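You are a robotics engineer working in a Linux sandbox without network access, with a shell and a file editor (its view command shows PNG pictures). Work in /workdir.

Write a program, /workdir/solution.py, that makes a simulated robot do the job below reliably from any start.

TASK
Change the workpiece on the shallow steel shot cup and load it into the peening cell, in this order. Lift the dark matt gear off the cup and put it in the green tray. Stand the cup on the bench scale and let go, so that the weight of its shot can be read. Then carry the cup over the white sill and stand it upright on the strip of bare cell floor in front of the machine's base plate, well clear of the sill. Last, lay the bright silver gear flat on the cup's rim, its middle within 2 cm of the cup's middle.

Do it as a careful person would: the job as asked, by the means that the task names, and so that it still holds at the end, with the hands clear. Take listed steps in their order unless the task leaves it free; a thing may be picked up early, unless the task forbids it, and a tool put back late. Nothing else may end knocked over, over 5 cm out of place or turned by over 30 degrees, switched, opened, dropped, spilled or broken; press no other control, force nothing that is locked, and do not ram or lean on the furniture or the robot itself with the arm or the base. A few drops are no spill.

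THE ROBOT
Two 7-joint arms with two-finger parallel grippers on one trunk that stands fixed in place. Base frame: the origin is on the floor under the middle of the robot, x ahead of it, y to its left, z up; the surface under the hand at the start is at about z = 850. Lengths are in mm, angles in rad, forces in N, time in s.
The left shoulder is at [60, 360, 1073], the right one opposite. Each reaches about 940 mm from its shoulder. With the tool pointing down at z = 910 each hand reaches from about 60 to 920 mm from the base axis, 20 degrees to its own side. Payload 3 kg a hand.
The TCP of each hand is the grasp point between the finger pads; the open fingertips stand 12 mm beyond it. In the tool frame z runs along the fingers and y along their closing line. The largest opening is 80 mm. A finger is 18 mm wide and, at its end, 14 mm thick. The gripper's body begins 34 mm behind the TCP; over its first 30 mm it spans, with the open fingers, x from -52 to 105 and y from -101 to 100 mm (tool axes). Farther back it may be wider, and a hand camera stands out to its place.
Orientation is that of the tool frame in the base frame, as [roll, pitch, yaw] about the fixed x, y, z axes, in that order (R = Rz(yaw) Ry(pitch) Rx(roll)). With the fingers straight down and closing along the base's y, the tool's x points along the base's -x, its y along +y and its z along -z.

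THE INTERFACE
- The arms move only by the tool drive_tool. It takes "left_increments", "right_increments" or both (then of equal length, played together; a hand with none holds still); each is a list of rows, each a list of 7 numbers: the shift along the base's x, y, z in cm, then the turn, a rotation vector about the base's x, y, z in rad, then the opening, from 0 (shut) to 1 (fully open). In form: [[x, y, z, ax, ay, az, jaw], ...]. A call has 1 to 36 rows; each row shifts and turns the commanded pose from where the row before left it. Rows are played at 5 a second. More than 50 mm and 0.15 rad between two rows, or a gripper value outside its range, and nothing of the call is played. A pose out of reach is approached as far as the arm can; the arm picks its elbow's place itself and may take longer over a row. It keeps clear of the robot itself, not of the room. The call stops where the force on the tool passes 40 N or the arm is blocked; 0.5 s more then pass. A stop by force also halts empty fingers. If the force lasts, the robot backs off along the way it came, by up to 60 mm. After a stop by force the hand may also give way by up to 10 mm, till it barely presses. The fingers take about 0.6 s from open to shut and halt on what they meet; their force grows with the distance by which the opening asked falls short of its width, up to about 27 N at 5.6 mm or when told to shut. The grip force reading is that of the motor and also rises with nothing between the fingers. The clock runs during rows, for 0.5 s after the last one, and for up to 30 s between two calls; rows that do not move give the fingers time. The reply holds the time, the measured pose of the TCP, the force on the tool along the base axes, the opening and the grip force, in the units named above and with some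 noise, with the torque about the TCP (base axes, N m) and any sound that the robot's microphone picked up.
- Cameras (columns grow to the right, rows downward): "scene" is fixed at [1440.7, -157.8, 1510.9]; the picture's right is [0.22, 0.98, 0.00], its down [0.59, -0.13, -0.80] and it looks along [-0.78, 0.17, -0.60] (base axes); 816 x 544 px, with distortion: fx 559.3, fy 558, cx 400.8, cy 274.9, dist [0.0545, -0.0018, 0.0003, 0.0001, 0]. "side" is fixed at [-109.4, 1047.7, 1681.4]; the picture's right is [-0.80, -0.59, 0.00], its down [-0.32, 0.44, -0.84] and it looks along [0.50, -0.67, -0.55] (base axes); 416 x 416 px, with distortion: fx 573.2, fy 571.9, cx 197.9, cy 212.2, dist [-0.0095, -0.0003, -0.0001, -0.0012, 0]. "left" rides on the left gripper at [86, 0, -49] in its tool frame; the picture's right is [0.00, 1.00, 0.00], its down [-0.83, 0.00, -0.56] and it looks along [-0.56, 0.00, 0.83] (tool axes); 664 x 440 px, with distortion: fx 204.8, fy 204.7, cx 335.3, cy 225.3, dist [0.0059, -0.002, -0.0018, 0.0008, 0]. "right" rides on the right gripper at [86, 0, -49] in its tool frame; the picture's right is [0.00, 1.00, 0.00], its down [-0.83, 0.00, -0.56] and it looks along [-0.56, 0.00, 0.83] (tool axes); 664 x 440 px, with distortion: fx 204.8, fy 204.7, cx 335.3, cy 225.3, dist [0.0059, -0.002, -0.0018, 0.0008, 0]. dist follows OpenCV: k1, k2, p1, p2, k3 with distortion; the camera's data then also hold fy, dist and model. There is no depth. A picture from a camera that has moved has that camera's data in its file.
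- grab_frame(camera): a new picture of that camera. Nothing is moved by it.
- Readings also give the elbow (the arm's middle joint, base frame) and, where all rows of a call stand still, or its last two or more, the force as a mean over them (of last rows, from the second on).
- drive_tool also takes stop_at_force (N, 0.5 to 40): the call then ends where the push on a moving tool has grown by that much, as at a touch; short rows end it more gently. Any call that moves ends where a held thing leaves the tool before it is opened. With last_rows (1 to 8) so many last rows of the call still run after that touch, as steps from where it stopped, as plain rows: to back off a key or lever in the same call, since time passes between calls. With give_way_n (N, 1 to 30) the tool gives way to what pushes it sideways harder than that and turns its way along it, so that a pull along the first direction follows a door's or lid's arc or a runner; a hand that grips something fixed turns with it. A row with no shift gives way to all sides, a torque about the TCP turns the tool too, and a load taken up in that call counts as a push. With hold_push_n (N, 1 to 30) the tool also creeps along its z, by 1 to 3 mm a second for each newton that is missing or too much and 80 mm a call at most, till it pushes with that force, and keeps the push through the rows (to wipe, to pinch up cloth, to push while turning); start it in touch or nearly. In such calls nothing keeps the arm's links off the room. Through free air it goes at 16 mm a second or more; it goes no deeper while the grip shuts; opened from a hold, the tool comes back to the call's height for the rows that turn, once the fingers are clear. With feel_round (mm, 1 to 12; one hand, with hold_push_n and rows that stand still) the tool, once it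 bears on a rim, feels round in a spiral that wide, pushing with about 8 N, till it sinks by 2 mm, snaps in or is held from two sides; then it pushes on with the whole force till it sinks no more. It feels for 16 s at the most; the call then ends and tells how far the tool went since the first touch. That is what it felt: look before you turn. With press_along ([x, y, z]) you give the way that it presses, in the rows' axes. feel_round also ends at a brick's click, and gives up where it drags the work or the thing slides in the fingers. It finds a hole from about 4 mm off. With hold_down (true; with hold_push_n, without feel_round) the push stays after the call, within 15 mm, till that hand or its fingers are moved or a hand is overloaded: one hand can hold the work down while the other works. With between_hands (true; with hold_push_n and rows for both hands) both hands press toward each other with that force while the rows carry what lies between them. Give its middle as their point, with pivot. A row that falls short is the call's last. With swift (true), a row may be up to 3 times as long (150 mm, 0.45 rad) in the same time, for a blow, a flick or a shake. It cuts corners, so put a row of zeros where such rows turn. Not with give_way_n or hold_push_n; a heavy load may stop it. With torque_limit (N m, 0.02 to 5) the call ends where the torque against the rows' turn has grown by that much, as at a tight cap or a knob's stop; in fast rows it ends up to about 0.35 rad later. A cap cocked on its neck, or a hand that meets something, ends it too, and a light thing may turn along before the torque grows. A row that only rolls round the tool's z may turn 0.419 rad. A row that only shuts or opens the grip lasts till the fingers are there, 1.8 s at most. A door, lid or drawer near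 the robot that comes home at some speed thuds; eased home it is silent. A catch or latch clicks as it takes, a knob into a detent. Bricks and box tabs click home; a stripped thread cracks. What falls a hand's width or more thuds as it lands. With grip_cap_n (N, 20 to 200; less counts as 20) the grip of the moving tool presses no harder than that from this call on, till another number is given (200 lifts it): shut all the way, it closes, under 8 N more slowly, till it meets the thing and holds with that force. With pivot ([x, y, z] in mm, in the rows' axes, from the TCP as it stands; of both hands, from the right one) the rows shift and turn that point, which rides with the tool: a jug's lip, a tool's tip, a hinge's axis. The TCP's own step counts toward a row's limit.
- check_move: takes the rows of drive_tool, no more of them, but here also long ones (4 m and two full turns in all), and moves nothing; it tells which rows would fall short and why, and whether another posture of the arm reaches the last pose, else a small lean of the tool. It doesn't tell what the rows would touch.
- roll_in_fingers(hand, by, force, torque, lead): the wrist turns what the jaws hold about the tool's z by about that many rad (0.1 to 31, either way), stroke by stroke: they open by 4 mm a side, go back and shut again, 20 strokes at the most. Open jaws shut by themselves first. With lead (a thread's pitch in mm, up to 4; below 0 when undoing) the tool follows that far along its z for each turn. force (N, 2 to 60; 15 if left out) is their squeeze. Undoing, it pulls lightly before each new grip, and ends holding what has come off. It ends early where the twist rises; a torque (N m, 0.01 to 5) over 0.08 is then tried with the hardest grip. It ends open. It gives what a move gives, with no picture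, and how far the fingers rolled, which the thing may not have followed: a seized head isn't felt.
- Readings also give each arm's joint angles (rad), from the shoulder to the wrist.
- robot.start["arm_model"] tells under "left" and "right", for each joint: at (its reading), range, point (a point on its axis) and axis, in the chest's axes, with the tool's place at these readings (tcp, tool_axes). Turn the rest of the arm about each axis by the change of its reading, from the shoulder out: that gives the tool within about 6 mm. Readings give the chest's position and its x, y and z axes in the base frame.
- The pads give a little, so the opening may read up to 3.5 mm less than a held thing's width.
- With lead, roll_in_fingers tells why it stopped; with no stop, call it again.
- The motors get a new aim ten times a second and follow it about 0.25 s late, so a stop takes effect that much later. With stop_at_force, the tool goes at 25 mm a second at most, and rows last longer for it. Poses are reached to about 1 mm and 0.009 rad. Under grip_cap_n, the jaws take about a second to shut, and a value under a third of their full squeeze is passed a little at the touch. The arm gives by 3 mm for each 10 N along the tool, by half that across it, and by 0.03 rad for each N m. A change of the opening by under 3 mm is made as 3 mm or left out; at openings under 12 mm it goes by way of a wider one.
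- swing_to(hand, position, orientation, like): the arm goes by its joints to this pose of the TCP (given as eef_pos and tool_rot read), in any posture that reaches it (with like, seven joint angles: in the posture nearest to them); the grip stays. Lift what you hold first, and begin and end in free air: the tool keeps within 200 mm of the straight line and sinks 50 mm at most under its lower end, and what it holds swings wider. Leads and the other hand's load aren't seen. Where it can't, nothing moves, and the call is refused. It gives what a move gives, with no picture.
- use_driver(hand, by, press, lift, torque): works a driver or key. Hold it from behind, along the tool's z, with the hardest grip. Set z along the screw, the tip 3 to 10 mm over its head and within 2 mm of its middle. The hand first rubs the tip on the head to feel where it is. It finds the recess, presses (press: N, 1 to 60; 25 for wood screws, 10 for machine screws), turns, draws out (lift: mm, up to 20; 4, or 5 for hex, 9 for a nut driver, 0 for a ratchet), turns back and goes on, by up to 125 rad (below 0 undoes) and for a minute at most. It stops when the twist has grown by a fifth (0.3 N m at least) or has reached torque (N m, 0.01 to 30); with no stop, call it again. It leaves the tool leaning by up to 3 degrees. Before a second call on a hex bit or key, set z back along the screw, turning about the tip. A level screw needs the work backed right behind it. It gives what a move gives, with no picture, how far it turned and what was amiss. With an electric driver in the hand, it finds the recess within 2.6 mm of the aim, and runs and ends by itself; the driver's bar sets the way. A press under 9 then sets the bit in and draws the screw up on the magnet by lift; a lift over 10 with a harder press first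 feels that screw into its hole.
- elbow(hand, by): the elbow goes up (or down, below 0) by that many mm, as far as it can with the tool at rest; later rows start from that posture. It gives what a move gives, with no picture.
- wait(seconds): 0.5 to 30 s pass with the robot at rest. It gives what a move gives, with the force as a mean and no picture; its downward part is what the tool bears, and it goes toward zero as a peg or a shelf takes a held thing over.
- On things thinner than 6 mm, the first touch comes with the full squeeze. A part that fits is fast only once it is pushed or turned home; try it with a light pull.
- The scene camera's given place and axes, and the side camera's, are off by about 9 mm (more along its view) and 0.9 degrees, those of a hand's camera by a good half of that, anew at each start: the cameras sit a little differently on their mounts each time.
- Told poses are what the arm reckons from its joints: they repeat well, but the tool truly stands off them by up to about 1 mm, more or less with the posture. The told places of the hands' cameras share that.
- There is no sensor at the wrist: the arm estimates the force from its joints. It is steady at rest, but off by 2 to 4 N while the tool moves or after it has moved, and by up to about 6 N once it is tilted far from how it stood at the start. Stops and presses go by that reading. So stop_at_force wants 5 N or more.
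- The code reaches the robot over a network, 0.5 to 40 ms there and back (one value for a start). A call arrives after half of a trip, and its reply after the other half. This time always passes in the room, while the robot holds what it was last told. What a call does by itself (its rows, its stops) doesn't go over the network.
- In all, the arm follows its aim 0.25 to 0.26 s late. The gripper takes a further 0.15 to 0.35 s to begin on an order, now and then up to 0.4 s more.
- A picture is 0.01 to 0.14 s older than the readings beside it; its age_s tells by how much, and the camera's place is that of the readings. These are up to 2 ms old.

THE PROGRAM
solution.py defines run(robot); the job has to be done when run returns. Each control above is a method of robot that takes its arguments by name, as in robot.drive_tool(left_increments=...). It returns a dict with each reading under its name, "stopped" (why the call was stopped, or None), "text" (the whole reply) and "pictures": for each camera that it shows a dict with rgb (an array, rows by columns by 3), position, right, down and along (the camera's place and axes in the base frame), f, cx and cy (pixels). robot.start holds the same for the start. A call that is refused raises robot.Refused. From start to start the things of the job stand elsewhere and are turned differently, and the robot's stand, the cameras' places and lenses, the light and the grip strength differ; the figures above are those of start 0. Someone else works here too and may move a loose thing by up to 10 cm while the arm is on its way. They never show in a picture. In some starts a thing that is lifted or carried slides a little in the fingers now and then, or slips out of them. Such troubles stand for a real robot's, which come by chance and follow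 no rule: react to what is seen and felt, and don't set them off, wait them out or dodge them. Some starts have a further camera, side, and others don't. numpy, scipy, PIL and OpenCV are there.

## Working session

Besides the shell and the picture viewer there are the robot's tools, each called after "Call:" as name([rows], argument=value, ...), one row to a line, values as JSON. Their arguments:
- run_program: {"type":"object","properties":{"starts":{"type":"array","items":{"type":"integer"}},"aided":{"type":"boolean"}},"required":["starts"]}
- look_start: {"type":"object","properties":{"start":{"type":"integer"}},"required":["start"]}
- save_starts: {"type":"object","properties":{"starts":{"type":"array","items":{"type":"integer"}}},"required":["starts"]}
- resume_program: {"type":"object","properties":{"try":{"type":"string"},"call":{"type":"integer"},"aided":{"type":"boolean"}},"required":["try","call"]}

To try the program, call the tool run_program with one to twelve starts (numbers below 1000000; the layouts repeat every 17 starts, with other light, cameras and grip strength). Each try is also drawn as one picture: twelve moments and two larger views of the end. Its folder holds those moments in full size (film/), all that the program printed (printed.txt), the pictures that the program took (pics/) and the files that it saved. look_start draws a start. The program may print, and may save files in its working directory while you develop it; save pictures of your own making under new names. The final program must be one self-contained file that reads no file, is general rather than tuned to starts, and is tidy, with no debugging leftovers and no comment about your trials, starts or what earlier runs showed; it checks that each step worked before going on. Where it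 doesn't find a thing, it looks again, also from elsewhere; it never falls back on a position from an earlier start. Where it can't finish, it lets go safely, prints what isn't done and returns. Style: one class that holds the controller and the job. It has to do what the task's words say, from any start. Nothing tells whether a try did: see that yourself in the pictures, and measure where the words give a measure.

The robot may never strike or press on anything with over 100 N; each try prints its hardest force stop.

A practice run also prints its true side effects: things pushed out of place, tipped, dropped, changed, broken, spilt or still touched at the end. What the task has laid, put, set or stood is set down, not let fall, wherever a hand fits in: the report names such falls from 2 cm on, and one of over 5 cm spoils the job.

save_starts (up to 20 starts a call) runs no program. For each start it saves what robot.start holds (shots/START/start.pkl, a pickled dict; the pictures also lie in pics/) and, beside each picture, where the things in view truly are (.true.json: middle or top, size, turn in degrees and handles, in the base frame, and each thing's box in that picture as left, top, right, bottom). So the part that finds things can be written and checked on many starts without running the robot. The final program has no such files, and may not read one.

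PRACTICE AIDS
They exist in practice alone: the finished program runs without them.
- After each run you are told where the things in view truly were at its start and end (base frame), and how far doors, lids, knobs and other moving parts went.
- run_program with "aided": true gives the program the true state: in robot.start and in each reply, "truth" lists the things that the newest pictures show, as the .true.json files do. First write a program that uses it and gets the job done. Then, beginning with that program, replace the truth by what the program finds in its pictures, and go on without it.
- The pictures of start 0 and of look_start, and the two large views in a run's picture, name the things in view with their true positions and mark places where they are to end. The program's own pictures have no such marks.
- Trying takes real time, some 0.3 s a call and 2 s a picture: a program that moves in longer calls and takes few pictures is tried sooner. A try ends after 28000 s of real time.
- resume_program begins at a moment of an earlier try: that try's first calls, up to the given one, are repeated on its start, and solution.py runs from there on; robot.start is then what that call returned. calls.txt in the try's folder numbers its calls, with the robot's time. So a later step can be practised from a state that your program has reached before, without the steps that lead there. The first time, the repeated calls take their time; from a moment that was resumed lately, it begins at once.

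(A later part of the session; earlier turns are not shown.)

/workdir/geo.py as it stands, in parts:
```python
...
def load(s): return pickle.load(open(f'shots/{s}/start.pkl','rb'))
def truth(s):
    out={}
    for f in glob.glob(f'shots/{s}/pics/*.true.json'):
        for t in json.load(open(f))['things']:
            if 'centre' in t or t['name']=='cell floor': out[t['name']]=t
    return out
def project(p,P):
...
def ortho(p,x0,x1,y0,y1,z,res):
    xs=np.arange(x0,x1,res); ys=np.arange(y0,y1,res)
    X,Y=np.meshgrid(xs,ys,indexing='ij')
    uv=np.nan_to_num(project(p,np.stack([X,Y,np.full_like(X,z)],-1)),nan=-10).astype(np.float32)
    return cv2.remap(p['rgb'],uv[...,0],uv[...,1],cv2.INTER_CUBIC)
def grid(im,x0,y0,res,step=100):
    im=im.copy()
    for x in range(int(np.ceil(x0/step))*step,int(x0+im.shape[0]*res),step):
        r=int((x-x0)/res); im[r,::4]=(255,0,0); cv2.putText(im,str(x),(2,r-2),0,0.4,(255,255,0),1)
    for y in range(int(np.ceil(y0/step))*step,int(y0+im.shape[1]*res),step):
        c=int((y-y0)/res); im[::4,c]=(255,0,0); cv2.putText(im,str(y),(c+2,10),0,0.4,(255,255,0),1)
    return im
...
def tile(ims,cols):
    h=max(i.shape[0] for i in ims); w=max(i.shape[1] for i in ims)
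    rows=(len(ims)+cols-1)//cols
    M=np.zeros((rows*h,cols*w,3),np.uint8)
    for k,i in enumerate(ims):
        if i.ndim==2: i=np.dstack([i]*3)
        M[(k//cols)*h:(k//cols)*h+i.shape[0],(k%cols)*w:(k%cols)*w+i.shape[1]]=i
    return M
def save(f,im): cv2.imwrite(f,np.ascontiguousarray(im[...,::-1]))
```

Call:
run_program(starts=[0,15,16], aided=true)

```text
start 0: the program ran to its end; ended at 142 s after 97 calls; force stops 0; side effects: none; picture: runs/003_start0/film.png
truly, at the start (base frame, mm): matt gear middle [500.0, 39.0, 869.0], turned -90.0 degrees; finished parts tray top [625.0, -164.0, 853.0], turned -84.0 degrees; shot cup middle [500.0, 39.0, 857.0], turned -90.0 degrees; bench scale middle [384.0, 222.0, 859.0], turned -171.0 degrees; cell floor top [878.0, 30.0, 850.0], turned -90.0 degrees; bright gear middle [512.0, -30.0, 855.0], turned -26.0 degrees; bearing ring middle [587.0, 265.0, 860.0], turned -90.0 degrees; bearing ring middle [588.0, 188.0, 860.0], turned -81.0 degrees; raw parts tray middle [615.0, 179.0, 861.0], turned -90.0 degrees; bearing ring middle [588.0, 116.0, 860.0], turned -72.0 degrees; finished parts tray middle [625.0, -164.0, 861.0], turned -84.0 degrees; nail brush middle [600.0, 399.0, 867.0], turned -10.0 degrees; pressure knob middle [605.0, 500.0, 993.0], turned to 240.0 degrees (shut 0.0, open 320.0); pressure gauge needle middle [570.0, 498.0, 960.0], turned to 162.0 degrees (shut 0.0, open 270.0); bench scale tare button middle [316.0, 298.0, 869.0], slid to -0.0 (shut 0.0, open 2.0); air valve lever middle [605.0, 587.0, 977.0], turned to 90.0 degrees (shut 0.0, open 90.0)
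truly, at the end (base frame, mm): matt gear middle [626.0, -165.0, 859.0], turned -151.0 degrees; finished parts tray top [625.0, -164.0, 853.0], turned -84.0 degrees; shot cup middle [866.0, -212.0, 857.0], turned 29.0 degrees; bench scale middle [384.0, 222.0, 859.0], turned -171.0 degrees; cell floor top [878.0, 30.0, 850.0], turned -90.0 degrees; bright gear middle [863.0, -212.0, 869.0], turned 159.0 degrees; finished parts tray middle [625.0, -164.0, 861.0], turned -84.0 degrees; pressure knob middle [605.0, 500.0, 993.0], turned to 240.0 degrees (shut 0.0, open 320.0); air valve lever middle [605.0, 587.0, 977.0], turned to 90.0 degrees (shut 0.0, open 90.0); bench scale tare button middle [316.0, 298.0, 869.0], slid to -0.0 (shut 0.0, open 2.0); nail brush middle [600.0, 399.0, 867.0], turned -10.0 degrees; bearing ring middle [588.0, 116.0, 860.0], turned -72.0 degrees; bearing ring middle [587.0, 265.0, 860.0], turned -90.0 degrees; raw parts tray middle [615.0, 179.0, 861.0], turned -90.0 degrees; bearing ring middle [588.0, 188.0, 860.0], turned -81.0 degrees
truly, parts that move: pressure knob turns from 0 (shut) to 320 (open) degrees: 240 at the start, 240 to 240 on the way, 240 at the end; pressure gauge needle turns from 0 (shut) to 270 (open) degrees: 162 at the start, 162 to 162 on the way, 162 at the end; bench scale tare button slides from 0 (shut) to 2 (open) mm: -0 at the start, -0 to -0 on the way, -0 at the end; air valve lever turns from 0 (shut) to 90 (open) degrees: 90 at the start, 90 to 90 on the way, 90 at the end; spindle chuck turns from 0 (shut) to 360 (open) degrees: 0 at the start, 0 to 0 on the way, 0 at the end; near chamber shell slides from 44 (shut) to 0 (open) mm: 0 at the start, 0 to 0 on the way, 0 at the end
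0.349, 0.489, 2.173, -0.494, 0.443, -2.545] None []
127.4 right [ 8.0463e+02 -2.1363e+02  9.1412e+02  3.1700e+00  2.6000e-01] err [-0.4  1.3 -1. ] [-0.002 -0.     0.006] F [-1.6, -0.5, -0.5] w 37.1 26.9 str 621 [-0.152, 0.759, 0.44, 1.508, -0.51, 0.717, -2.683] None []
  look over cup {'matt gear': ([626.0, -165.0, 859.0], 0), 'shot cup': ([865.0, -212.0, 857.0], 0), 'bright gear': ([802.0, -214.0, 903.0], 0)}
129.0 right [ 8.6500e+02 -2.1200e+02  9.1412e+02  3.1700e+00  2.6000e-01] err [-0.8  1.  -0.7] [-0.002  0.002  0.004] F [-3.1, -0.1, -1.2] w 37.1 27.3 str 681 [-0.072, 0.976, 0.426, 1.112, -0.494, 0.883, -2.766] None []
130.8 right [ 8.6500e+02 -2.1200e+02  8.8512e+02  3.1700e+00  2.6000e-01] err [-0.5  0.7 -0.5] [-0.002 -0.     0.004] F [-3.0, -0.3, 1.4] w 37.1 26.9 str 681 [-0.066, 1.016, 0.412, 1.112, -0.506, 0.841, -2.758] None []
133.1 right [ 8.6500e+02 -2.1200e+02  8.7312e+02  3.1700e+00  2.6000e-01] err [-0.4  0.7  6.3] [-0.002  0.002  0.004] F [-2.4, 0.6, 1.3] w 37.1 27.4 str 681 [-0.065, 1.026, 0.408, 1.108, -0.508, 0.836, -2.756] stopped in row 8 (right hand): the force on the tool changed by as much as was asked; the commanded pose now lies on the row's line, as far along as the tool got []
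  grip right 54 53.9 0.1 [-2.6, 0.3, 0.7]
135.6 right [ 8.6460e+02 -2.1130e+02  9.1912e+02  3.1700e+00  2.6000e-01] err [-0.1 -0.3 -1.1] [-0.002  0.002  0.004] F [-2.6, -0.3, 1.0] w 53.9 0.1 str 681 [-0.073, 0.97, 0.426, 1.11, -0.492, 0.892, -2.768] None []
136.8 right [ 8.6460e+02 -2.1130e+02  9.2941e+02  3.1700e+00  2.6000e-01] err [ 0.2  0.4 -0.7] [-0.002 -0.     0.004] F [-2.5, -0.3, -0.6] w 53.9 0.0 str 681 [-0.073, 0.958, 0.431, 1.105, -0.487, 0.908, -2.772] None []
137.9 right [ 8.3962e+02 -2.1268e+02  9.2941e+02  3.1700e+00  2.6000e-01] err [ 0.1 -0.2 -0.7] [-0.003 -0.     0.003] F [-1.3, 0.3, -0.6] w 53.9 0.0 str 656 [-0.115, 0.855, 0.438, 1.295, -0.494, 0.829, -2.733] None []
  look put bright gear {'matt gear': ([626.0, -165.0, 859.0], 0), 'shot cup': ([866.0, -212.0, 857.0], 0), 'bright gear': ([863.0, -212.0, 869.0], 0)}
139.3 right [ 8.3962e+02 -2.1268e+02  1.0000e+03  3.1700e+00  2.6000e-01] err [-0.1 -0.1 -1.4] [-0.002  0.002  0.004] F [0.3, -1.9, 0.0] w 53.9 0.1 str 664 [-0.126, 0.778, 0.471, 1.248, -0.454, 0.951, -2.766] None []
141.9 right [ 5.78e+02 -2.10e+02  1.06e+03  3.17e+00  2.60e-01] err [-0.2 -0.7 -1.1] [-0.002 -0.     0.006] F [-1.4, -2.9, -0.6] w 53.9 0.0 str 435 [-0.342, -0.152, 0.627, 2.325, 0.031, 0.688, -2.906] None []

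start 15: the program ran to its end; ended at 149 s after 98 calls; force stops 0; side effects: none; picture: runs/003_start15/film.png
truly, at the start (base frame, mm): matt gear middle [550.0, 7.0, 869.0], turned -90.0 degrees; finished parts tray top [621.0, -185.0, 853.0], turned 173.0 degrees; shot cup middle [550.0, 7.0, 857.0], turned -90.0 degrees; bench scale middle [449.0, 224.0, 859.0], turned 156.0 degrees; cell floor top [928.0, 180.0, 850.0], turned -90.0 degrees; bright gear middle [376.0, -201.0, 855.0], turned -83.0 degrees; bearing ring middle [637.0, 233.0, 860.0], turned -90.0 degrees; nail brush middle [650.0, 367.0, 867.0], turned -10.0 degrees; bench scale tare button middle [434.0, 325.0, 869.0], slid to -0.0 (shut 0.0, open 2.0); bearing ring middle [638.0, 156.0, 860.0], turned -81.0 degrees; raw parts tray middle [665.0, 147.0, 861.0], turned -90.0 degrees; bearing ring middle [638.0, 84.0, 860.0], turned -72.0 degrees; finished parts tray middle [621.0, -185.0, 861.0], turned 173.0 degrees; pressure knob middle [655.0, 650.0, 993.0], turned to 240.0 degrees (shut 0.0, open 320.0); pressure gauge needle middle [619.0, 648.0, 960.0], turned to 162.0 degrees (shut 0.0, open 270.0)
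truly, at the end (base frame, mm): matt gear middle [621.0, -185.0, 859.0], turned -9.0 degrees; finished parts tray top [621.0, -185.0, 853.0], turned 173.0 degrees; shot cup middle [917.0, 290.0, 857.0], turned 106.0 degrees; bench scale middle [449.0, 225.0, 859.0], turned 156.0 degrees; cell floor top [928.0, 180.0, 850.0], turned -90.0 degrees; bright gear middle [915.0, 289.0, 869.0], turned 104.0 degrees; nail brush middle [650.0, 367.0, 867.0], turned -10.0 degrees; bearing ring middle [637.0, 233.0, 860.0], turned -90.0 degrees; bearing ring middle [638.0, 156.0, 860.0], turned -81.0 degrees; raw parts tray middle [665.0, 147.0, 861.0], turned -90.0 degrees; bench scale tare button middle [434.0, 326.0, 869.0], slid to -0.0 (shut 0.0, open 2.0); bearing ring middle [638.0, 84.0, 860.0], turned -72.0 degrees; pressure knob middle [655.0, 650.0, 993.0], turned to 240.0 degrees (shut 0.0, open 320.0); pressure gauge needle middle [619.0, 648.0, 960.0], turned to 162.0 degrees (shut 0.0, open 270.0); test disc middle [667.0, -535.0, 856.0], turned -93.0 degrees; test disc middle [667.0, -633.0, 856.0], turned -69.0 degrees
truly, parts that move: bench scale tare button slides from 0 (shut) to 2 (open) mm: -0 at the start, -0 to -0 on the way, -0 at the end; pressure knob turns from 0 (shut) to 320 (open) degrees: 240 at the start, 240 to 240 on the way, 240 at the end; pressure gauge needle turns from 0 (shut) to 270 (open) degrees: 162 at the start, 162 to 162 on the way, 162 at the end; air valve lever turns from 0 (shut) to 90 (open) degrees: 90 at the start, 90 to 90 on the way, 90 at the end; near chamber shell slides from 44 (shut) to 0 (open) mm: 0 at the start, 0 to 0 on the way, 0 at the end; far chamber shell slides from 44 (shut) to 0 (open) mm: 0 at the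 start, 0 to 0 on the way, 0 at the end; spindle chuck turns from 0 (shut) to 360 (open) degrees: 0 at the start, 0 to 0 on the way, 0 at the end
.7 36.0 str 377 [-0.213, -0.017, 0.372, 2.524, 0.105, 1.065, 0.113] None []
133.1 left [ 6.9800e+02  2.9000e+02  9.1488e+02 -3.0700e+00  4.4000e-01] err [-1.1 -1.1 -0.5] [ 0.012  0.    -0.009] F [-0.2, -0.5, 0.7] w 39.1 33.6 str 476 [-0.49, 0.454, 0.571, 2.098, -0.937, 0.337, -2.251] None []
135.0 left [ 8.6990e+02  2.8644e+02  9.1488e+02 -3.0700e+00  4.4000e-01] err [-0.6 -1.4 -1.1] [ 0.012  0.001 -0.017] F [1.3, -0.2, 1.5] w 39.1 33.8 str 647 [-0.311, 0.929, 0.567, 1.328, -0.819, 0.653, -2.545] None []
  look over cup {'matt gear': ([621.0, -185.0, 859.0], 0), 'shot cup': ([917.0, 290.0, 857.0], 0), 'bright gear': ([868.0, 285.0, 903.0], 0)}
136.6 left [ 9.1700e+02  2.9000e+02  9.1488e+02 -3.0700e+00  4.4000e-01] err [-1.2 -1.2 -1.2] [ 0.014 -0.001 -0.017] F [0.3, -1.5, -0.1] w 39.1 33.6 str 694 [-0.216, 1.114, 0.567, 0.977, -0.77, 0.78, -2.674] None []
138.3 left [ 9.1700e+02  2.9000e+02  8.8588e+02 -3.0700e+00  4.4000e-01] err [-0.9 -0.5 -0.6] [ 0.014 -0.001 -0.017] F [0.1, -0.8, 2.5] w 39.1 33.2 str 694 [-0.204, 1.159, 0.548, 0.962, -0.78, 0.747, -2.667] None []
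140.9 left [ 9.1700e+02  2.9000e+02  8.7388e+02 -3.0700e+00  4.4000e-01] err [-0.2 -1.2  6.4] [ 0.01  -0.007 -0.017] F [-0.7, 0.5, 0.7] w 39.1 33.8 str 695 [-0.204, 1.166, 0.543, 0.963, -0.782, 0.73, -2.662] stopped in row 8 (left hand): the force on the tool changed by as much as was asked; the commanded pose now lies on the row's line, as far along as the tool got []
  grip left 54 54.0 0.1 [-0.5, -1.2, 1.1]
143.3 left [ 9.1680e+02  2.8880e+02  9.1988e+02 -3.0700e+00  4.4000e-01] err [-0.4  0.1 -0.5] [ 0.009  0.003 -0.017] F [0.0, -0.6, 1.6] w 54.0 0.1 str 693 [-0.213, 1.108, 0.565, 0.97, -0.754, 0.791, -2.684] None []
144.4 left [ 9.0480e+02  2.8908e+02  9.1825e+02 -3.0700e+00  4.4000e-01] err [-0.8  0.1 -0.3] [ 0.01   0.001 -0.017] F [0.6, -0.4, 3.3] w 54.0 0.1 str 682 [-0.244, 1.051, 0.562, 1.086, -0.766, 0.745, -2.646] None []
  look put bright gear {'matt gear': ([621.0, -185.0, 859.0], 0), 'shot cup': ([917.0, 290.0, 857.0], 0), 'bright gear': ([915.0, 289.0, 869.0], 0)}
145.8 left [ 9.0480e+02  2.8908e+02  1.0000e+03 -3.0700e+00  4.4000e-01] err [-0.7  0.4 -1. ] [ 0.008  0.003 -0.018] F [0.6, -0.7, 0.9] w 54.0 0.0 str 686 [-0.253, 0.956, 0.604, 1.052, -0.707, 0.869, -2.697] None []
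148.5 left [ 6.28e+02  2.90e+02  1.06e+03 -3.07e+00  4.40e-01] err [-0.7  0.5 -1. ] [ 0.008  0.001 -0.016] F [0.5, -0.9, 0.9] w 54.0 0.1 str 430 [-0.752, -0.119, 0.88, 2.344, -0.002, 0.447, -2.939] None []

start 16: the program ran to its end; ended at 147 s after 98 calls; force stops 0; side effects: none; picture: runs/003_start16/film.png
truly, at the start (base frame, mm): matt gear middle [500.0, -43.0, 869.0], turned -90.0 degrees; finished parts tray top [539.0, -301.0, 853.0], turned 139.0 degrees; shot cup middle [500.0, -43.0, 857.0], turned -90.0 degrees; bench scale middle [412.0, 348.0, 859.0], turned 154.0 degrees; cell floor top [878.0, -70.0, 850.0], turned -90.0 degrees; bright gear middle [371.0, 67.0, 855.0], turned 145.0 degrees; pressure knob middle [605.0, 400.0, 993.0], turned to 240.0 degrees (shut 0.0, open 320.0); finished parts tray middle [539.0, -301.0, 861.0], turned 139.0 degrees; air valve lever middle [605.0, 487.0, 977.0], turned to 90.0 degrees (shut 0.0, open 90.0); nail brush middle [600.0, 316.0, 867.0], turned -10.0 degrees; bearing ring middle [587.0, 183.0, 860.0], turned -90.0 degrees; bearing ring middle [588.0, 106.0, 860.0], turned -81.0 degrees; raw parts tray middle [615.0, 97.0, 861.0], turned -90.0 degrees; bearing ring middle [588.0, 34.0, 860.0], turned -72.0 degrees; bench scale tare button middle [400.0, 449.0, 869.0], slid to -0.0 (shut 0.0, open 2.0)
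truly, at the end (base frame, mm): matt gear middle [538.0, -301.0, 859.0], turned -42.0 degrees; finished parts tray top [539.0, -301.0, 853.0], turned 139.0 degrees; shot cup middle [866.0, 43.0, 857.0], turned 80.0 degrees; bench scale middle [412.0, 348.0, 859.0], turned 154.0 degrees; cell floor top [878.0, -70.0, 850.0], turned -90.0 degrees; bright gear middle [867.0, 43.0, 869.0], turned -50.0 degrees; bearing ring middle [588.0, 34.0, 860.0], turned -72.0 degrees; bearing ring middle [588.0, 106.0, 860.0], turned -81.0 degrees; raw parts tray middle [615.0, 97.0, 861.0], turned -90.0 degrees; bearing ring middle [587.0, 183.0, 860.0], turned -90.0 degrees; nail brush middle [600.0, 316.0, 867.0], turned -10.0 degrees; pressure knob middle [605.0, 400.0, 993.0], turned to 240.0 degrees (shut 0.0, open 320.0); finished parts tray middle [539.0, -301.0, 861.0], turned 139.0 degrees; test disc middle [653.0, -736.0, 856.0], turned -105.0 degrees; test disc middle [617.0, -785.0, 856.0], turned -93.0 degrees
truly, parts that move: pressure knob turns from 0 (shut) to 320 (open) degrees: 240 at the start, 240 to 240 on the way, 240 at the end; air valve lever turns from 0 (shut) to 90 (open) degrees: 90 at the start, 90 to 90 on the way, 90 at the end; bench scale tare button slides from 0 (shut) to 2 (open) mm: -0 at the start, -0 to -0 on the way, -0 at the end; pressure gauge needle turns from 0 (shut) to 270 (open) degrees: 162 at the start, 162 to 162 on the way, 162 at the end; near chamber shell slides from 44 (shut) to 0 (open) mm: 0 at the start, 0 to 0 on the way, 0 at the end; far chamber shell slides from 44 (shut) to 0 (open) mm: 0 at the start, 0 to 0 on the way, 0 at the end; spindle chuck turns from 0 (shut) to 360 (open) degrees: 0 at the start, 0 to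 0 on the way, 0 at the end
 -0.7] w 39.2 44.1 str 482 [0.127, 0.309, 0.506, 2.147, 0.195, 1.143, 0.572] None []
132.2 left [ 6.4800e+02  4.0000e+01  9.1509e+02 -3.3600e+00  5.2000e-01] err [ 0.5 -0.4 -0.7] [-0.006 -0.004  0.   ] F [-2.0, -1.7, 1.1] w 39.2 44.0 str 494 [-0.143, 0.55, 0.635, 1.988, -1.234, 0.387, -1.927] None []
134.2 left [ 8.2699e+02  5.1760e+01  9.1509e+02 -3.3600e+00  5.2000e-01] err [-0.5  0.8 -1. ] [-0.006 -0.004  0.   ] F [-2.6, -0.7, 0.4] w 39.2 43.6 str 648 [-0.077, 0.99, 0.653, 1.304, -1.012, 0.6, -2.426] None []
  look over cup {'matt gear': ([538.0, -301.0, 859.0], 0), 'shot cup': ([866.0, 43.0, 857.0], 0), 'bright gear': ([827.0, 52.0, 904.0], 0)}
135.5 left [ 8.6600e+02  4.3000e+01  9.1509e+02 -3.3600e+00  5.2000e-01] err [-0.1  0.1 -1.1] [-0.005 -0.002  0.003] F [-3.3, 0.5, 1.2] w 39.2 44.3 str 688 [0.014, 1.145, 0.663, 1.011, -0.955, 0.7, -2.562] None []
137.3 left [ 8.6600e+02  4.3000e+01  8.8609e+02 -3.3600e+00  5.2000e-01] err [-0.1  0.  -0.1] [-0.004 -0.005  0.001] F [-0.7, -0.3, -0.6] w 39.2 43.4 str 689 [0.028, 1.187, 0.639, 0.995, -0.967, 0.663, -2.55] None []
139.4 left [ 8.6600e+02  4.3000e+01  8.7409e+02 -3.3600e+00  5.2000e-01] err [ 0.2 -0.1  4.9] [-0.004 -0.005  0.001] F [-1.6, -0.9, 2.3] w 39.2 43.6 str 690 [0.033, 1.201, 0.632, 0.984, -0.967, 0.658, -2.552] stopped in row 8 (left hand): the force on the tool changed by as much as was asked; the commanded pose now lies on the row's line, as far along as the tool got []
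  grip left 54 54.4 0.1 [-1.5, -0.8, 2.2]
141.8 left [ 8.6620e+02  4.2900e+01  9.2009e+02 -3.3600e+00  5.2000e-01] err [0.  0.3 0. ] [-0.004 -0.003  0.001] F [-0.2, 0.0, 1.4] w 54.4 0.1 str 688 [0.017, 1.133, 0.656, 1.012, -0.939, 0.703, -2.569] None []
143.0 left [ 8.6114e+02  4.4090e+01  9.1356e+02 -3.3600e+00  5.2000e-01] err [-0.5  0.2 -0.4] [-0.004 -0.003  0.001] F [-1.5, 0.5, 1.2] w 54.4 0.1 str 683 [0.005, 1.117, 0.648, 1.058, -0.949, 0.679, -2.543] None []
  look put bright gear {'matt gear': ([538.0, -301.0, 859.0], 0), 'shot cup': ([866.0, 43.0, 857.0], 0), 'bright gear': ([867.0, 43.0, 869.0], 0)}
144.3 left [ 8.6114e+02  4.4090e+01  1.0000e+03 -3.3600e+00  5.2000e-01] err [-0.2  1.  -0.3] [-0.004 -0.003  0.001] F [-1.6, -0.2, 1.5] w 54.4 0.1 str 685 [-0.012, 1.007, 0.702, 1.047, -0.876, 0.798, -2.606] None []
147.2 left [ 5.78e+02  4.00e+01  1.06e+03 -3.36e+00  5.20e-01] err [-0.4 -0.2  0. ] [-0.005 -0.004  0.001] F [-0.4, 0.0, 1.7] w 54.4 0.1 str 452 [-0.506, 0.044, 1.061, 2.241, -0.503, 0.417, -2.402] None []
```

```bash
cd /workdir; ls runs/003_start0; cat > lg.py <<'E'
import re,sys
for l in open(sys.argv[1]):
    l=l.rstrip()
    l=re.sub(r'-?\d\.\d+e[+-]\d+',lambda m:'%g'%float(m.group()),l); l=re.sub(r' +',' ',l)
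    l=l.replace('the force on the tool changed by as much as was asked; the commanded pose now lies on the row\'s line, as far along as the tool got','TOUCH').replace(' None []','')
    if 'TOUCH' in l or 'grip' in l or 'look' in l or 'stopped' in l or 'MOVED' in l or 'PLAN' in l:
        l=re.sub(r'str \d+ \[.*?\]','',l)
        if 'look' in l and not ('held' in l or 'over cup' in l): continue
        print(l[:190])
E
python3 lg.py runs/003_start0/printed.txt; python3 lg.py runs/003_start16/printed.txt | tail -12
```

```text
calls.txt
film
film.png
log.pkl
pics
printed.txt
solution.py
25.4 right [500. 39. 856. 1.14 0. ] err [-0.4 0.3 6.6] [ 0.003 -0.003 0.004] F [-1.6, 0.5, 2.4] w 56.0 0.1  stopped in row 6 (right hand): TOUCH []
 grip right 0 37.1 26.9 [-1.7, 0.5, 0.6]
 look held matt gear {'matt gear': ([500.0, 39.0, 895.0], 0), 'shot cup': ([500.0, 39.0, 857.0], 0), 'bright gear': ([512.0, -30.0, 855.0], 0)}
38.3 right [ 625 -164 862 0.1 0] err [0.3 0. 5.6] [-0.001 -0. 0.007] F [-1.8, -1.5, 2.0] w 37.1 26.9  stopped in row 8 (right hand): TOUCH []
 grip right 54 54.2 0.0 [-1.8, -1.4, 1.8]
PLAN (np.float64(78.93469577321815), 'right', [np.float64(866.0), np.float64(-210.0), 865, np.float64(3.1685122530065706), np.float64(0.2617993877991494)])
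 grip right 0 38.9 27.1 [-1.3, -0.6, 1.0]
 look held shot cup {'matt gear': ([626.0, -165.0, 859.0], 0), 'shot cup': ([500.0, 39.0, 897.0], 0), 'bright gear': ([512.0, -30.0, 855.0], 0)}
59.8 right [384. 222. 875.5 0. 0. ] err [-0.2 0.5 5.8] [ 0.004 -0.002 0.002] F [-2.4, 0.5, 1.5] w 38.9 26.8  stopped in row 8 (right hand): TOUCH []
 grip right 54 53.9 0.1 [-2.4, 1.1, 1.2]
 grip right 0 38.9 27.1 [-2.6, 0.0, 0.9]
 look held shot cup {'matt gear': ([626.0, -165.0, 859.0], 0), 'shot cup': ([385.0, 219.0, 897.0], 0), 'bright gear': ([512.0, -30.0, 855.0], 0)}
95.3 right [ 866 -210 859.12 3.17 0.26] err [-0.4 -0.6 5.7] [-0. -0. 0.004] F [-1.3, 0.0, 1.8] w 38.9 27.3  stopped in row 8 (right hand): TOUCH []
 grip right 54 53.9 0.0 [-1.4, -0.1, 1.7]
 grip right 0 37.1 26.2 [-1.6, -0.1, 2.0]
 look held bright gear {'matt gear': ([626.0, -165.0, 859.0], 0), 'shot cup': ([865.0, -212.0, 857.0], 0), 'bright gear': ([513.0, -31.0, 895.0], 0)}
 look over cup {'matt gear': ([626.0, -165.0, 859.0], 0), 'shot cup': ([865.0, -212.0, 857.0], 0), 'bright gear': ([802.0, -214.0, 903.0], 0)}
133.1 right [ 865 -212 873.12 3.17 0.26] err [-0.4 0.7 6.3] [-0.002 0.002 0.004] F [-2.4, 0.6, 1.3] w 37.1 27.4  stopped in row 8 (right hand): TOUCH []
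 grip right 54 53.9 0.1 [-2.6, 0.3, 0.7]
 look held shot cup {'matt gear': ([538.0, -301.0, 859.0], 0), 'shot cup': ([500.0, -44.0, 897.0], 0), 'bright gear': ([371.0, 67.0, 855.0], 0)}
69.0 left [412. 348. 875.5 0. 0. ] err [ 0.3 -0.8 5. ] [0.002 0.003 0.001] F [-1.1, 0.6, 1.7] w 39.2 43.7  stopped in row 8 (left hand): TOUCH []
 grip left 54 54.0 0.1 [-1.3, 0.5, 1.5]
 grip left 0 38.9 44.7 [-0.2, -1.1, 0.3]
 look held shot cup {'matt gear': ([538.0, -301.0, 859.0], 0), 'shot cup': ([412.0, 348.0, 897.0], 0), 'bright gear': ([371.0, 67.0, 855.0], 0)}
103.3 left [ 866 40 860.09 -3.36 0.52] err [-1.2 0.6 4.5] [-0. -0.008 -0.002] F [-1.9, -1.5, 2.6] w 38.9 44.0  stopped in row 8 (left hand): TOUCH []
 grip left 54 54.0 0.0 [-1.7, -1.3, 2.3]
 grip left 0 39.2 44.0 [-0.8, 0.7, 1.3]
 look held bright gear {'matt gear': ([538.0, -301.0, 859.0], 0), 'shot cup': ([866.0, 43.0, 857.0], 0), 'bright gear': ([371.0, 67.0, 895.0], 0)}
 look over cup {'matt gear': ([538.0, -301.0, 859.0], 0), 'shot cup': ([866.0, 43.0, 857.0], 0), 'bright gear': ([827.0, 52.0, 904.0], 0)}
139.4 left [ 866 43 874.09 -3.36 0.52] err [ 0.2 -0.1 4.9] [-0.004 -0.005 0.001] F [-1.6, -0.9, 2.3] w 39.2 43.6  stopped in row 8 (left hand): TOUCH []
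 grip left 54 54.4 0.1 [-1.5, -0.8, 2.2]
```

View /workdir/runs/003_start16/film.png

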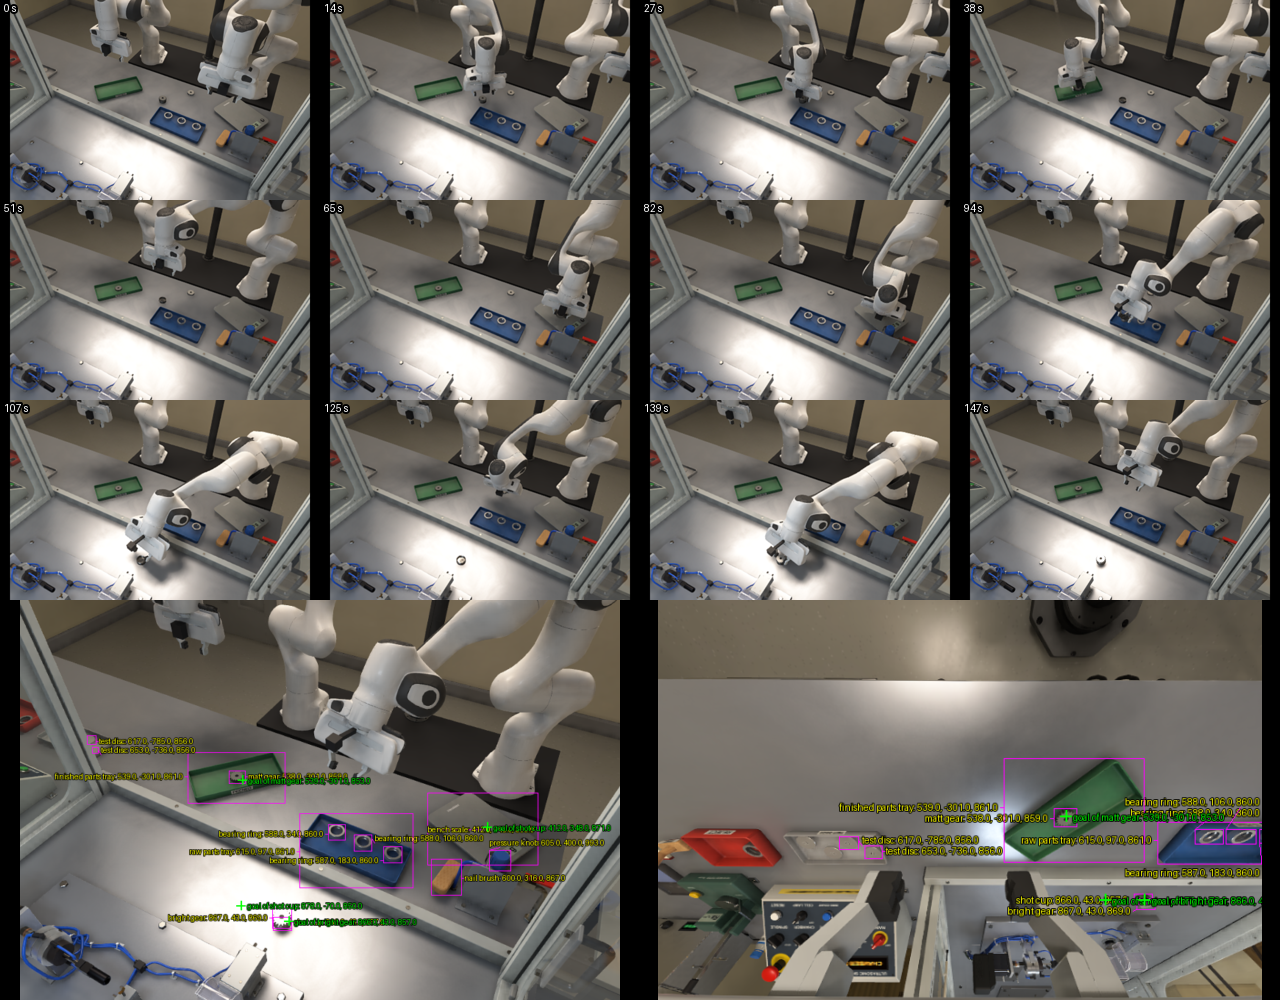

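```bash
cd /workdir; cat >> geo.py <<'E'
def getlog(d):
    L=pickle.load(open(d+'/log.pkl','rb'))
    for e in L:
        e['pic']['rgb']=cv2.imdecode(e['pic']['rgb'],1)
        e['T']={t['name']:t for t in e.get('truth',[]) if 'centre' in t or t['name']=='cell floor'}
    return L
E
python3 - <<'E'
from geo import *
ims=[]
for d in ('003_start0','003_start15'):
    L=getlog('runs/'+d)
    for e in L:
        if e['tag']=='survey' and (d=='003_start0' or len(ims)<6): ims.append(grid(ortho(e['pic'],180,760,-750,650,860.,2.2),180,-750,2.2,200))
for d in ('003_start0','003_start15','003_start16'):
    L=getlog('runs/'+d)
    for e in L:
        if e['tag']=='cell': ims.append(grid(ortho(e['pic'],600,1180,-750,650,850.,2.2),600,-750,2.2,200))
save('v/a.png',tile(ims,3))
E
```

```text
(no output)
```

View /workdir/v/a.png

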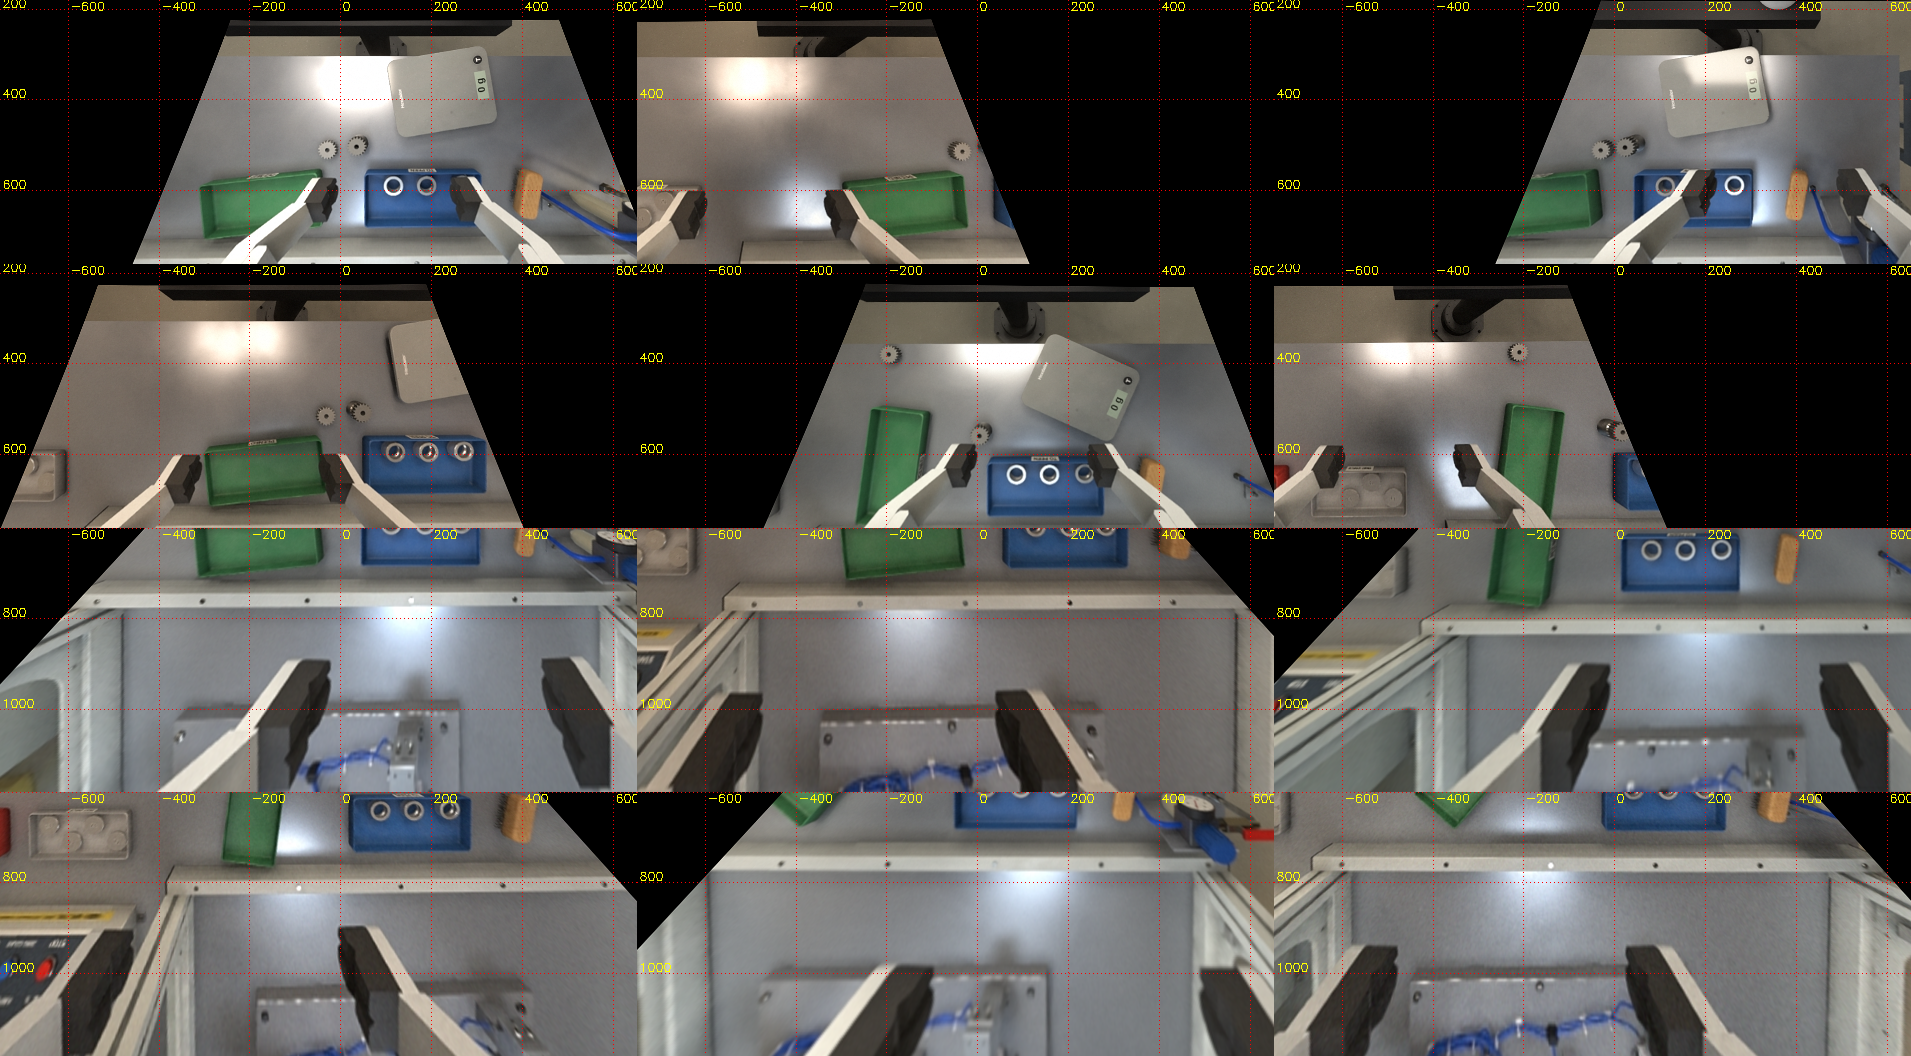

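```bash
cd /workdir; cat > t1.py <<'E'
from geo import *
def field(im,res,blur,eps):
    f=cv2.GaussianBlur(np.log(im.astype(np.float32)+20),(0,0),blur/res)
    gx=cv2.Sobel(f,cv2.CV_32F,0,1,ksize=3)/8/res; gy=cv2.Sobel(f,cv2.CV_32F,1,0,ksize=3)/8/res
    g=gx+1j*gy
    return (g*g).mean(2)/((abs(g)**2).mean(2)+eps**2)
ims=[]
L=getlog('runs/003_start16')
for e in L:
    if e['tag'] in ('put bright gear','put shot cup'):
        n=e['tag'][4:]; c=e['T'][n]['centre']; z=e['T'][n]['foot_top_z'][1]
        im=ortho(e['pic'],c[0]-30,c[0]+30,c[1]-30,c[1]+30,z,0.15); ims.append(grid(im,c[0]-30,c[1]-30,0.15,10))
e=[e for e in L if e['tag']=='survey'][2]; t=e['T']['bench scale']; a=np.radians(t['yaw'])
u,v=np.meshgrid(np.arange(-100,100,.5),np.arange(-130,130,.5),indexing='ij')
P=np.stack([t['centre'][0]+u*np.cos(a)-v*np.sin(a),t['centre'][1]+u*np.sin(a)+v*np.cos(a),u*0+868],-1)
uv=project(e['pic'],P).astype(np.float32)
ims.append(grid(cv2.remap(e['pic']['rgb'],uv[...,0],uv[...,1],cv2.INTER_CUBIC),-100,-130,.5,20))
save('v/a.png',tile(ims,4))
E
python3 t1.py
```

```text
(no output)
```

View /workdir/v/a.png

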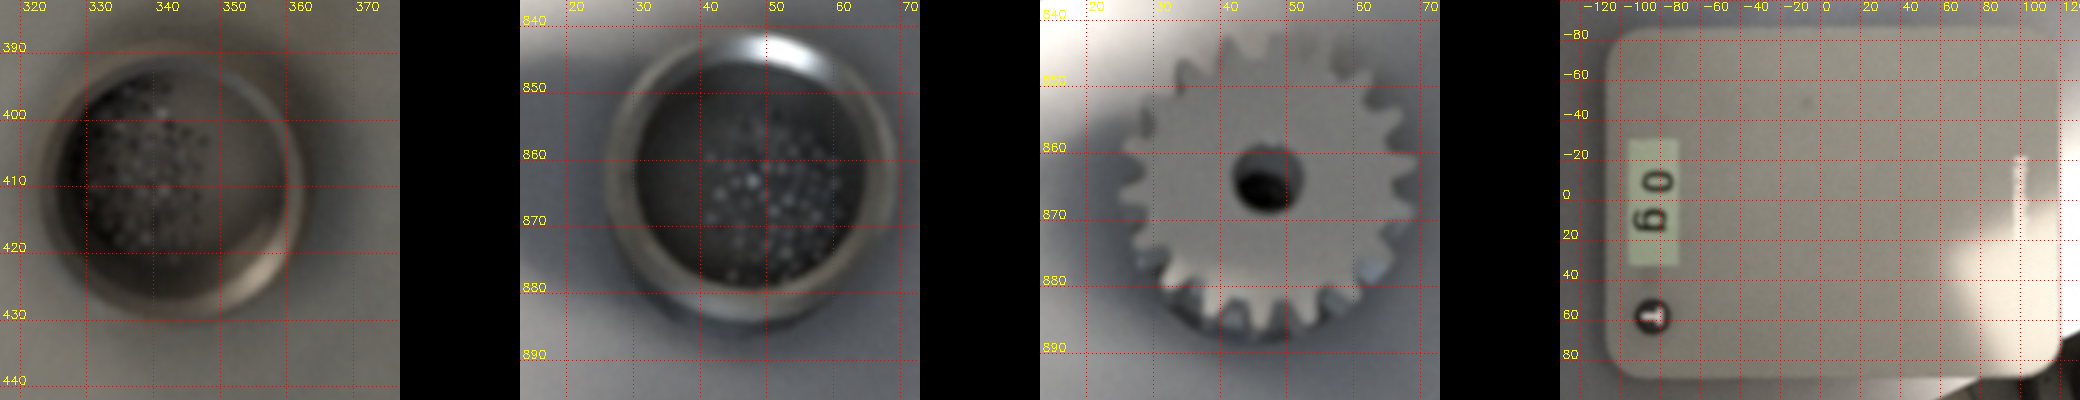

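```bash
cd /workdir; cat > vis.py <<'E'
from geo import *
from scipy import fft as sfft, ndimage as ndi
def field(im,ok,res,blur,eps):
    f=cv2.GaussianBlur(np.log(im.astype(np.float32)+20),(0,0),blur/res)
    g=(cv2.Sobel(f,cv2.CV_32F,0,1,ksize=3)+1j*cv2.Sobel(f,cv2.CV_32F,1,0,ksize=3))/(8*res)
    return ((g*g).mean(2)/((abs(g)**2).mean(2)+eps**2)*ok).astype(np.complex64)
def orth(p,x0,x1,y0,y1,z,res):
    xs=np.arange(x0,x1,res); ys=np.arange(y0,y1,res)
    X,Y=np.meshgrid(xs,ys,indexing='ij')
    uv=np.nan_to_num(project(p,np.stack([X,Y,np.full_like(X,z)],-1)),nan=-10).astype(np.float32)
    h,w=p['rgb'].shape[:2]
    ok=(uv[...,0]>2)&(uv[...,0]<w-3)&(uv[...,1]>2)&(uv[...,1]<h-3)
    return cv2.remap(p['rgb'],uv[...,0],uv[...,1],cv2.INTER_CUBIC,borderMode=cv2.BORDER_REPLICATE),ok
def outline(pts,step):
    pts=np.r_[pts,pts[:1]]; s=np.r_[0,np.cumsum(abs(np.diff(pts)))]
    t=np.linspace(0,s[-1],int(s[-1]/step)+1); q=np.interp(t,s,pts.real)+1j*np.interp(t,s,pts.imag)
    d=np.diff(q); return (q[1:]+q[:-1])/2, 1j*d/abs(d)
def circle(r,c=0): return c+r*np.exp(2j*np.pi*np.arange(90)/90)
def gear_pts():
    tooth=np.array([16.5*np.exp(-1.85j/16.5),18.3*np.exp(-1.5j/18.3),20.5*np.exp(-.65j/20.5),20.5*np.exp(.65j/20.5),18.3*np.exp(1.5j/18.3),16.5*np.exp(1.85j/16.5)])
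    return (tooth[None]*np.exp(2j*np.pi*np.arange(18)/18)[:,None]).ravel()
def shape(parts,step):
    P=[];N=[];W=[]
    for pts,w in parts:
        p,n=outline(pts,step); P.append(p);N.append(n);W.append(np.full(len(p),w/len(p)))
    return np.concatenate(P),np.concatenate(N),np.concatenate(W)
def sweep(F,res,sh,turns):
    P,N,W=sh; pad=int(abs(P).max()/res)+2
    size=[sfft.next_fast_len(n+pad) for n in F.shape]
    FF=sfft.fft2(F,size); best=np.full(F.shape,-9.); arg=np.zeros(F.shape)
    for a in turns:
        p=P*np.exp(1j*a)/res; K=np.zeros(size,np.complex64)
        np.add.at(K,(np.rint(p.real).astype(int),np.rint(p.imag).astype(int)),W*(N*np.exp(1j*a))**2)
        S=sfft.ifft2(FF*np.conj(sfft.fft2(K))).real[:F.shape[0],:F.shape[1]]
        m=S>best; best[m]=S[m]; arg[m]=a
    return best,arg
def peaks(S,rad,n):
    S=S.copy(); out=[]
    for _ in range(n):
        i,j=np.unravel_index(S.argmax(),S.shape); out.append((i,j,S[i,j])); cv2.circle(S,(int(j),int(i)),int(rad),-9,-1)
    return out
E
cat > t2.py <<'E'
from vis import *
import time,sys
blur,eps,wh=map(float,sys.argv[1:4])
G=shape([(gear_pts(),1-wh),(circle(5),wh)],0.3)
items=[]
for d in sorted(glob.glob('runs/00[34]*')):
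    for e in getlog(d):
        if e['tag']=='survey': items.append((d[-7:],e['pic'],e['T']))
for s in range(20):
    d=load(s)
    for h in ('left','right'): items.append((s,d['pictures'][h],truth(s)))
res=1.
pos=[];neg=[]
for tag,p,T in items:
    t0=time.time()
    c=p['position']; x0=int(c[0]-180); y0=int(c[1]-380)
    im,ok=orth(p,x0,x0+440,y0,y0+760,867.,res)
    S,A=sweep(field(im,ok,res,blur,eps),res,G,np.radians([0,5,10,15]))
    pk=peaks(S,30,4); o=[]
    for n in ('matt gear','bright gear'):
        if n not in T: continue
        g=np.array(T[n]['centre'])+[0,0,5]; g=c+(g-c)*(867-c[2])/(g[2]-c[2]); i,j=int(g[0]-x0),int(g[1]-y0)
        if 22<i<418 and 22<j<738 and ok[i-22:i+22,j-22:j+22].all():
            v=S[i-15:i+15,j-15:j+15].max(); pos.append(v); o.append((n[0],round(v,2),int(np.linalg.norm(g-c))))
        if -20<i<460 and -20<j<780: cv2.circle(S,(j,i),30,-9,-1)
    i,j,v=peaks(S,30,1)[0]; neg.append(v)
    if len(sys.argv)>4: print(tag,o,'neg',round(v,2),(x0+i,y0+j),round(time.time()-t0,2))
print(sys.argv[1:],'pos',np.round(np.percentile(pos,[0,5,10,25,50]),2),'neg',np.round(np.percentile(neg,[50,90,100]),2))
E
for a in "0.5 0.02 0.25" "0.5 0.01 0.25" "0.5 0.04 0.25" "0.8 0.02 0.25" "0.5 0.02 0.0" "0.5 0.02 0.4"; do python3 t2.py $a; done
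```

```text
['0.5', '0.02', '0.25'] pos [0.12 0.41 0.48 0.54 0.58] neg [0.2  0.24 0.25]
['0.5', '0.01', '0.25'] pos [0.15 0.43 0.51 0.56 0.6 ] neg [0.22 0.25 0.26]
['0.5', '0.04', '0.25'] pos [0.1  0.37 0.44 0.5  0.54] neg [0.19 0.24 0.24]
['0.8', '0.02', '0.25'] pos [0.12 0.4  0.45 0.51 0.55] neg [0.2  0.24 0.25]
['0.5', '0.02', '0.0'] pos [0.15 0.26 0.32 0.39 0.46] neg [0.14 0.16 0.18]
['0.5', '0.02', '0.4'] pos [0.13 0.51 0.58 0.62 0.65] neg [0.3  0.38 0.39]
```

```bash
cd /workdir; python3 t2.py 0.5 0.015 0.25 v | sed 's/np.float64//g' | awk '{ if ($0 ~ /0\.[0-4][0-9]?\), [0-9]+\)/ || NR<3) print }'
```

```text
_start0 [('m', (0.57), 297), ('b', (0.67), 322)] neg 0.2 (np.int64(359), np.int64(300)) 0.11
_start0 [] neg 0.2 (np.int64(600), np.int64(-602)) 0.1
start15 [('m', (0.55), 355), ('b', (0.42), 272)] neg 0.19 (np.int64(615), np.int64(-39)) 0.11
start16 [('m', (0.5), 329), ('b', (0.42), 274)] neg 0.21 (np.int64(571), np.int64(121)) 0.11
start16 [('b', (0.49), 404)] neg 0.21 (np.int64(442), np.int64(562)) 0.12
3 [('m', (0.13), 387)] neg 0.24 (np.int64(745), np.int64(172)) 0.1
11 [('m', (0.57), 353), ('b', (0.41), 268)] neg 0.17 (np.int64(219), np.int64(-262)) 0.11
```

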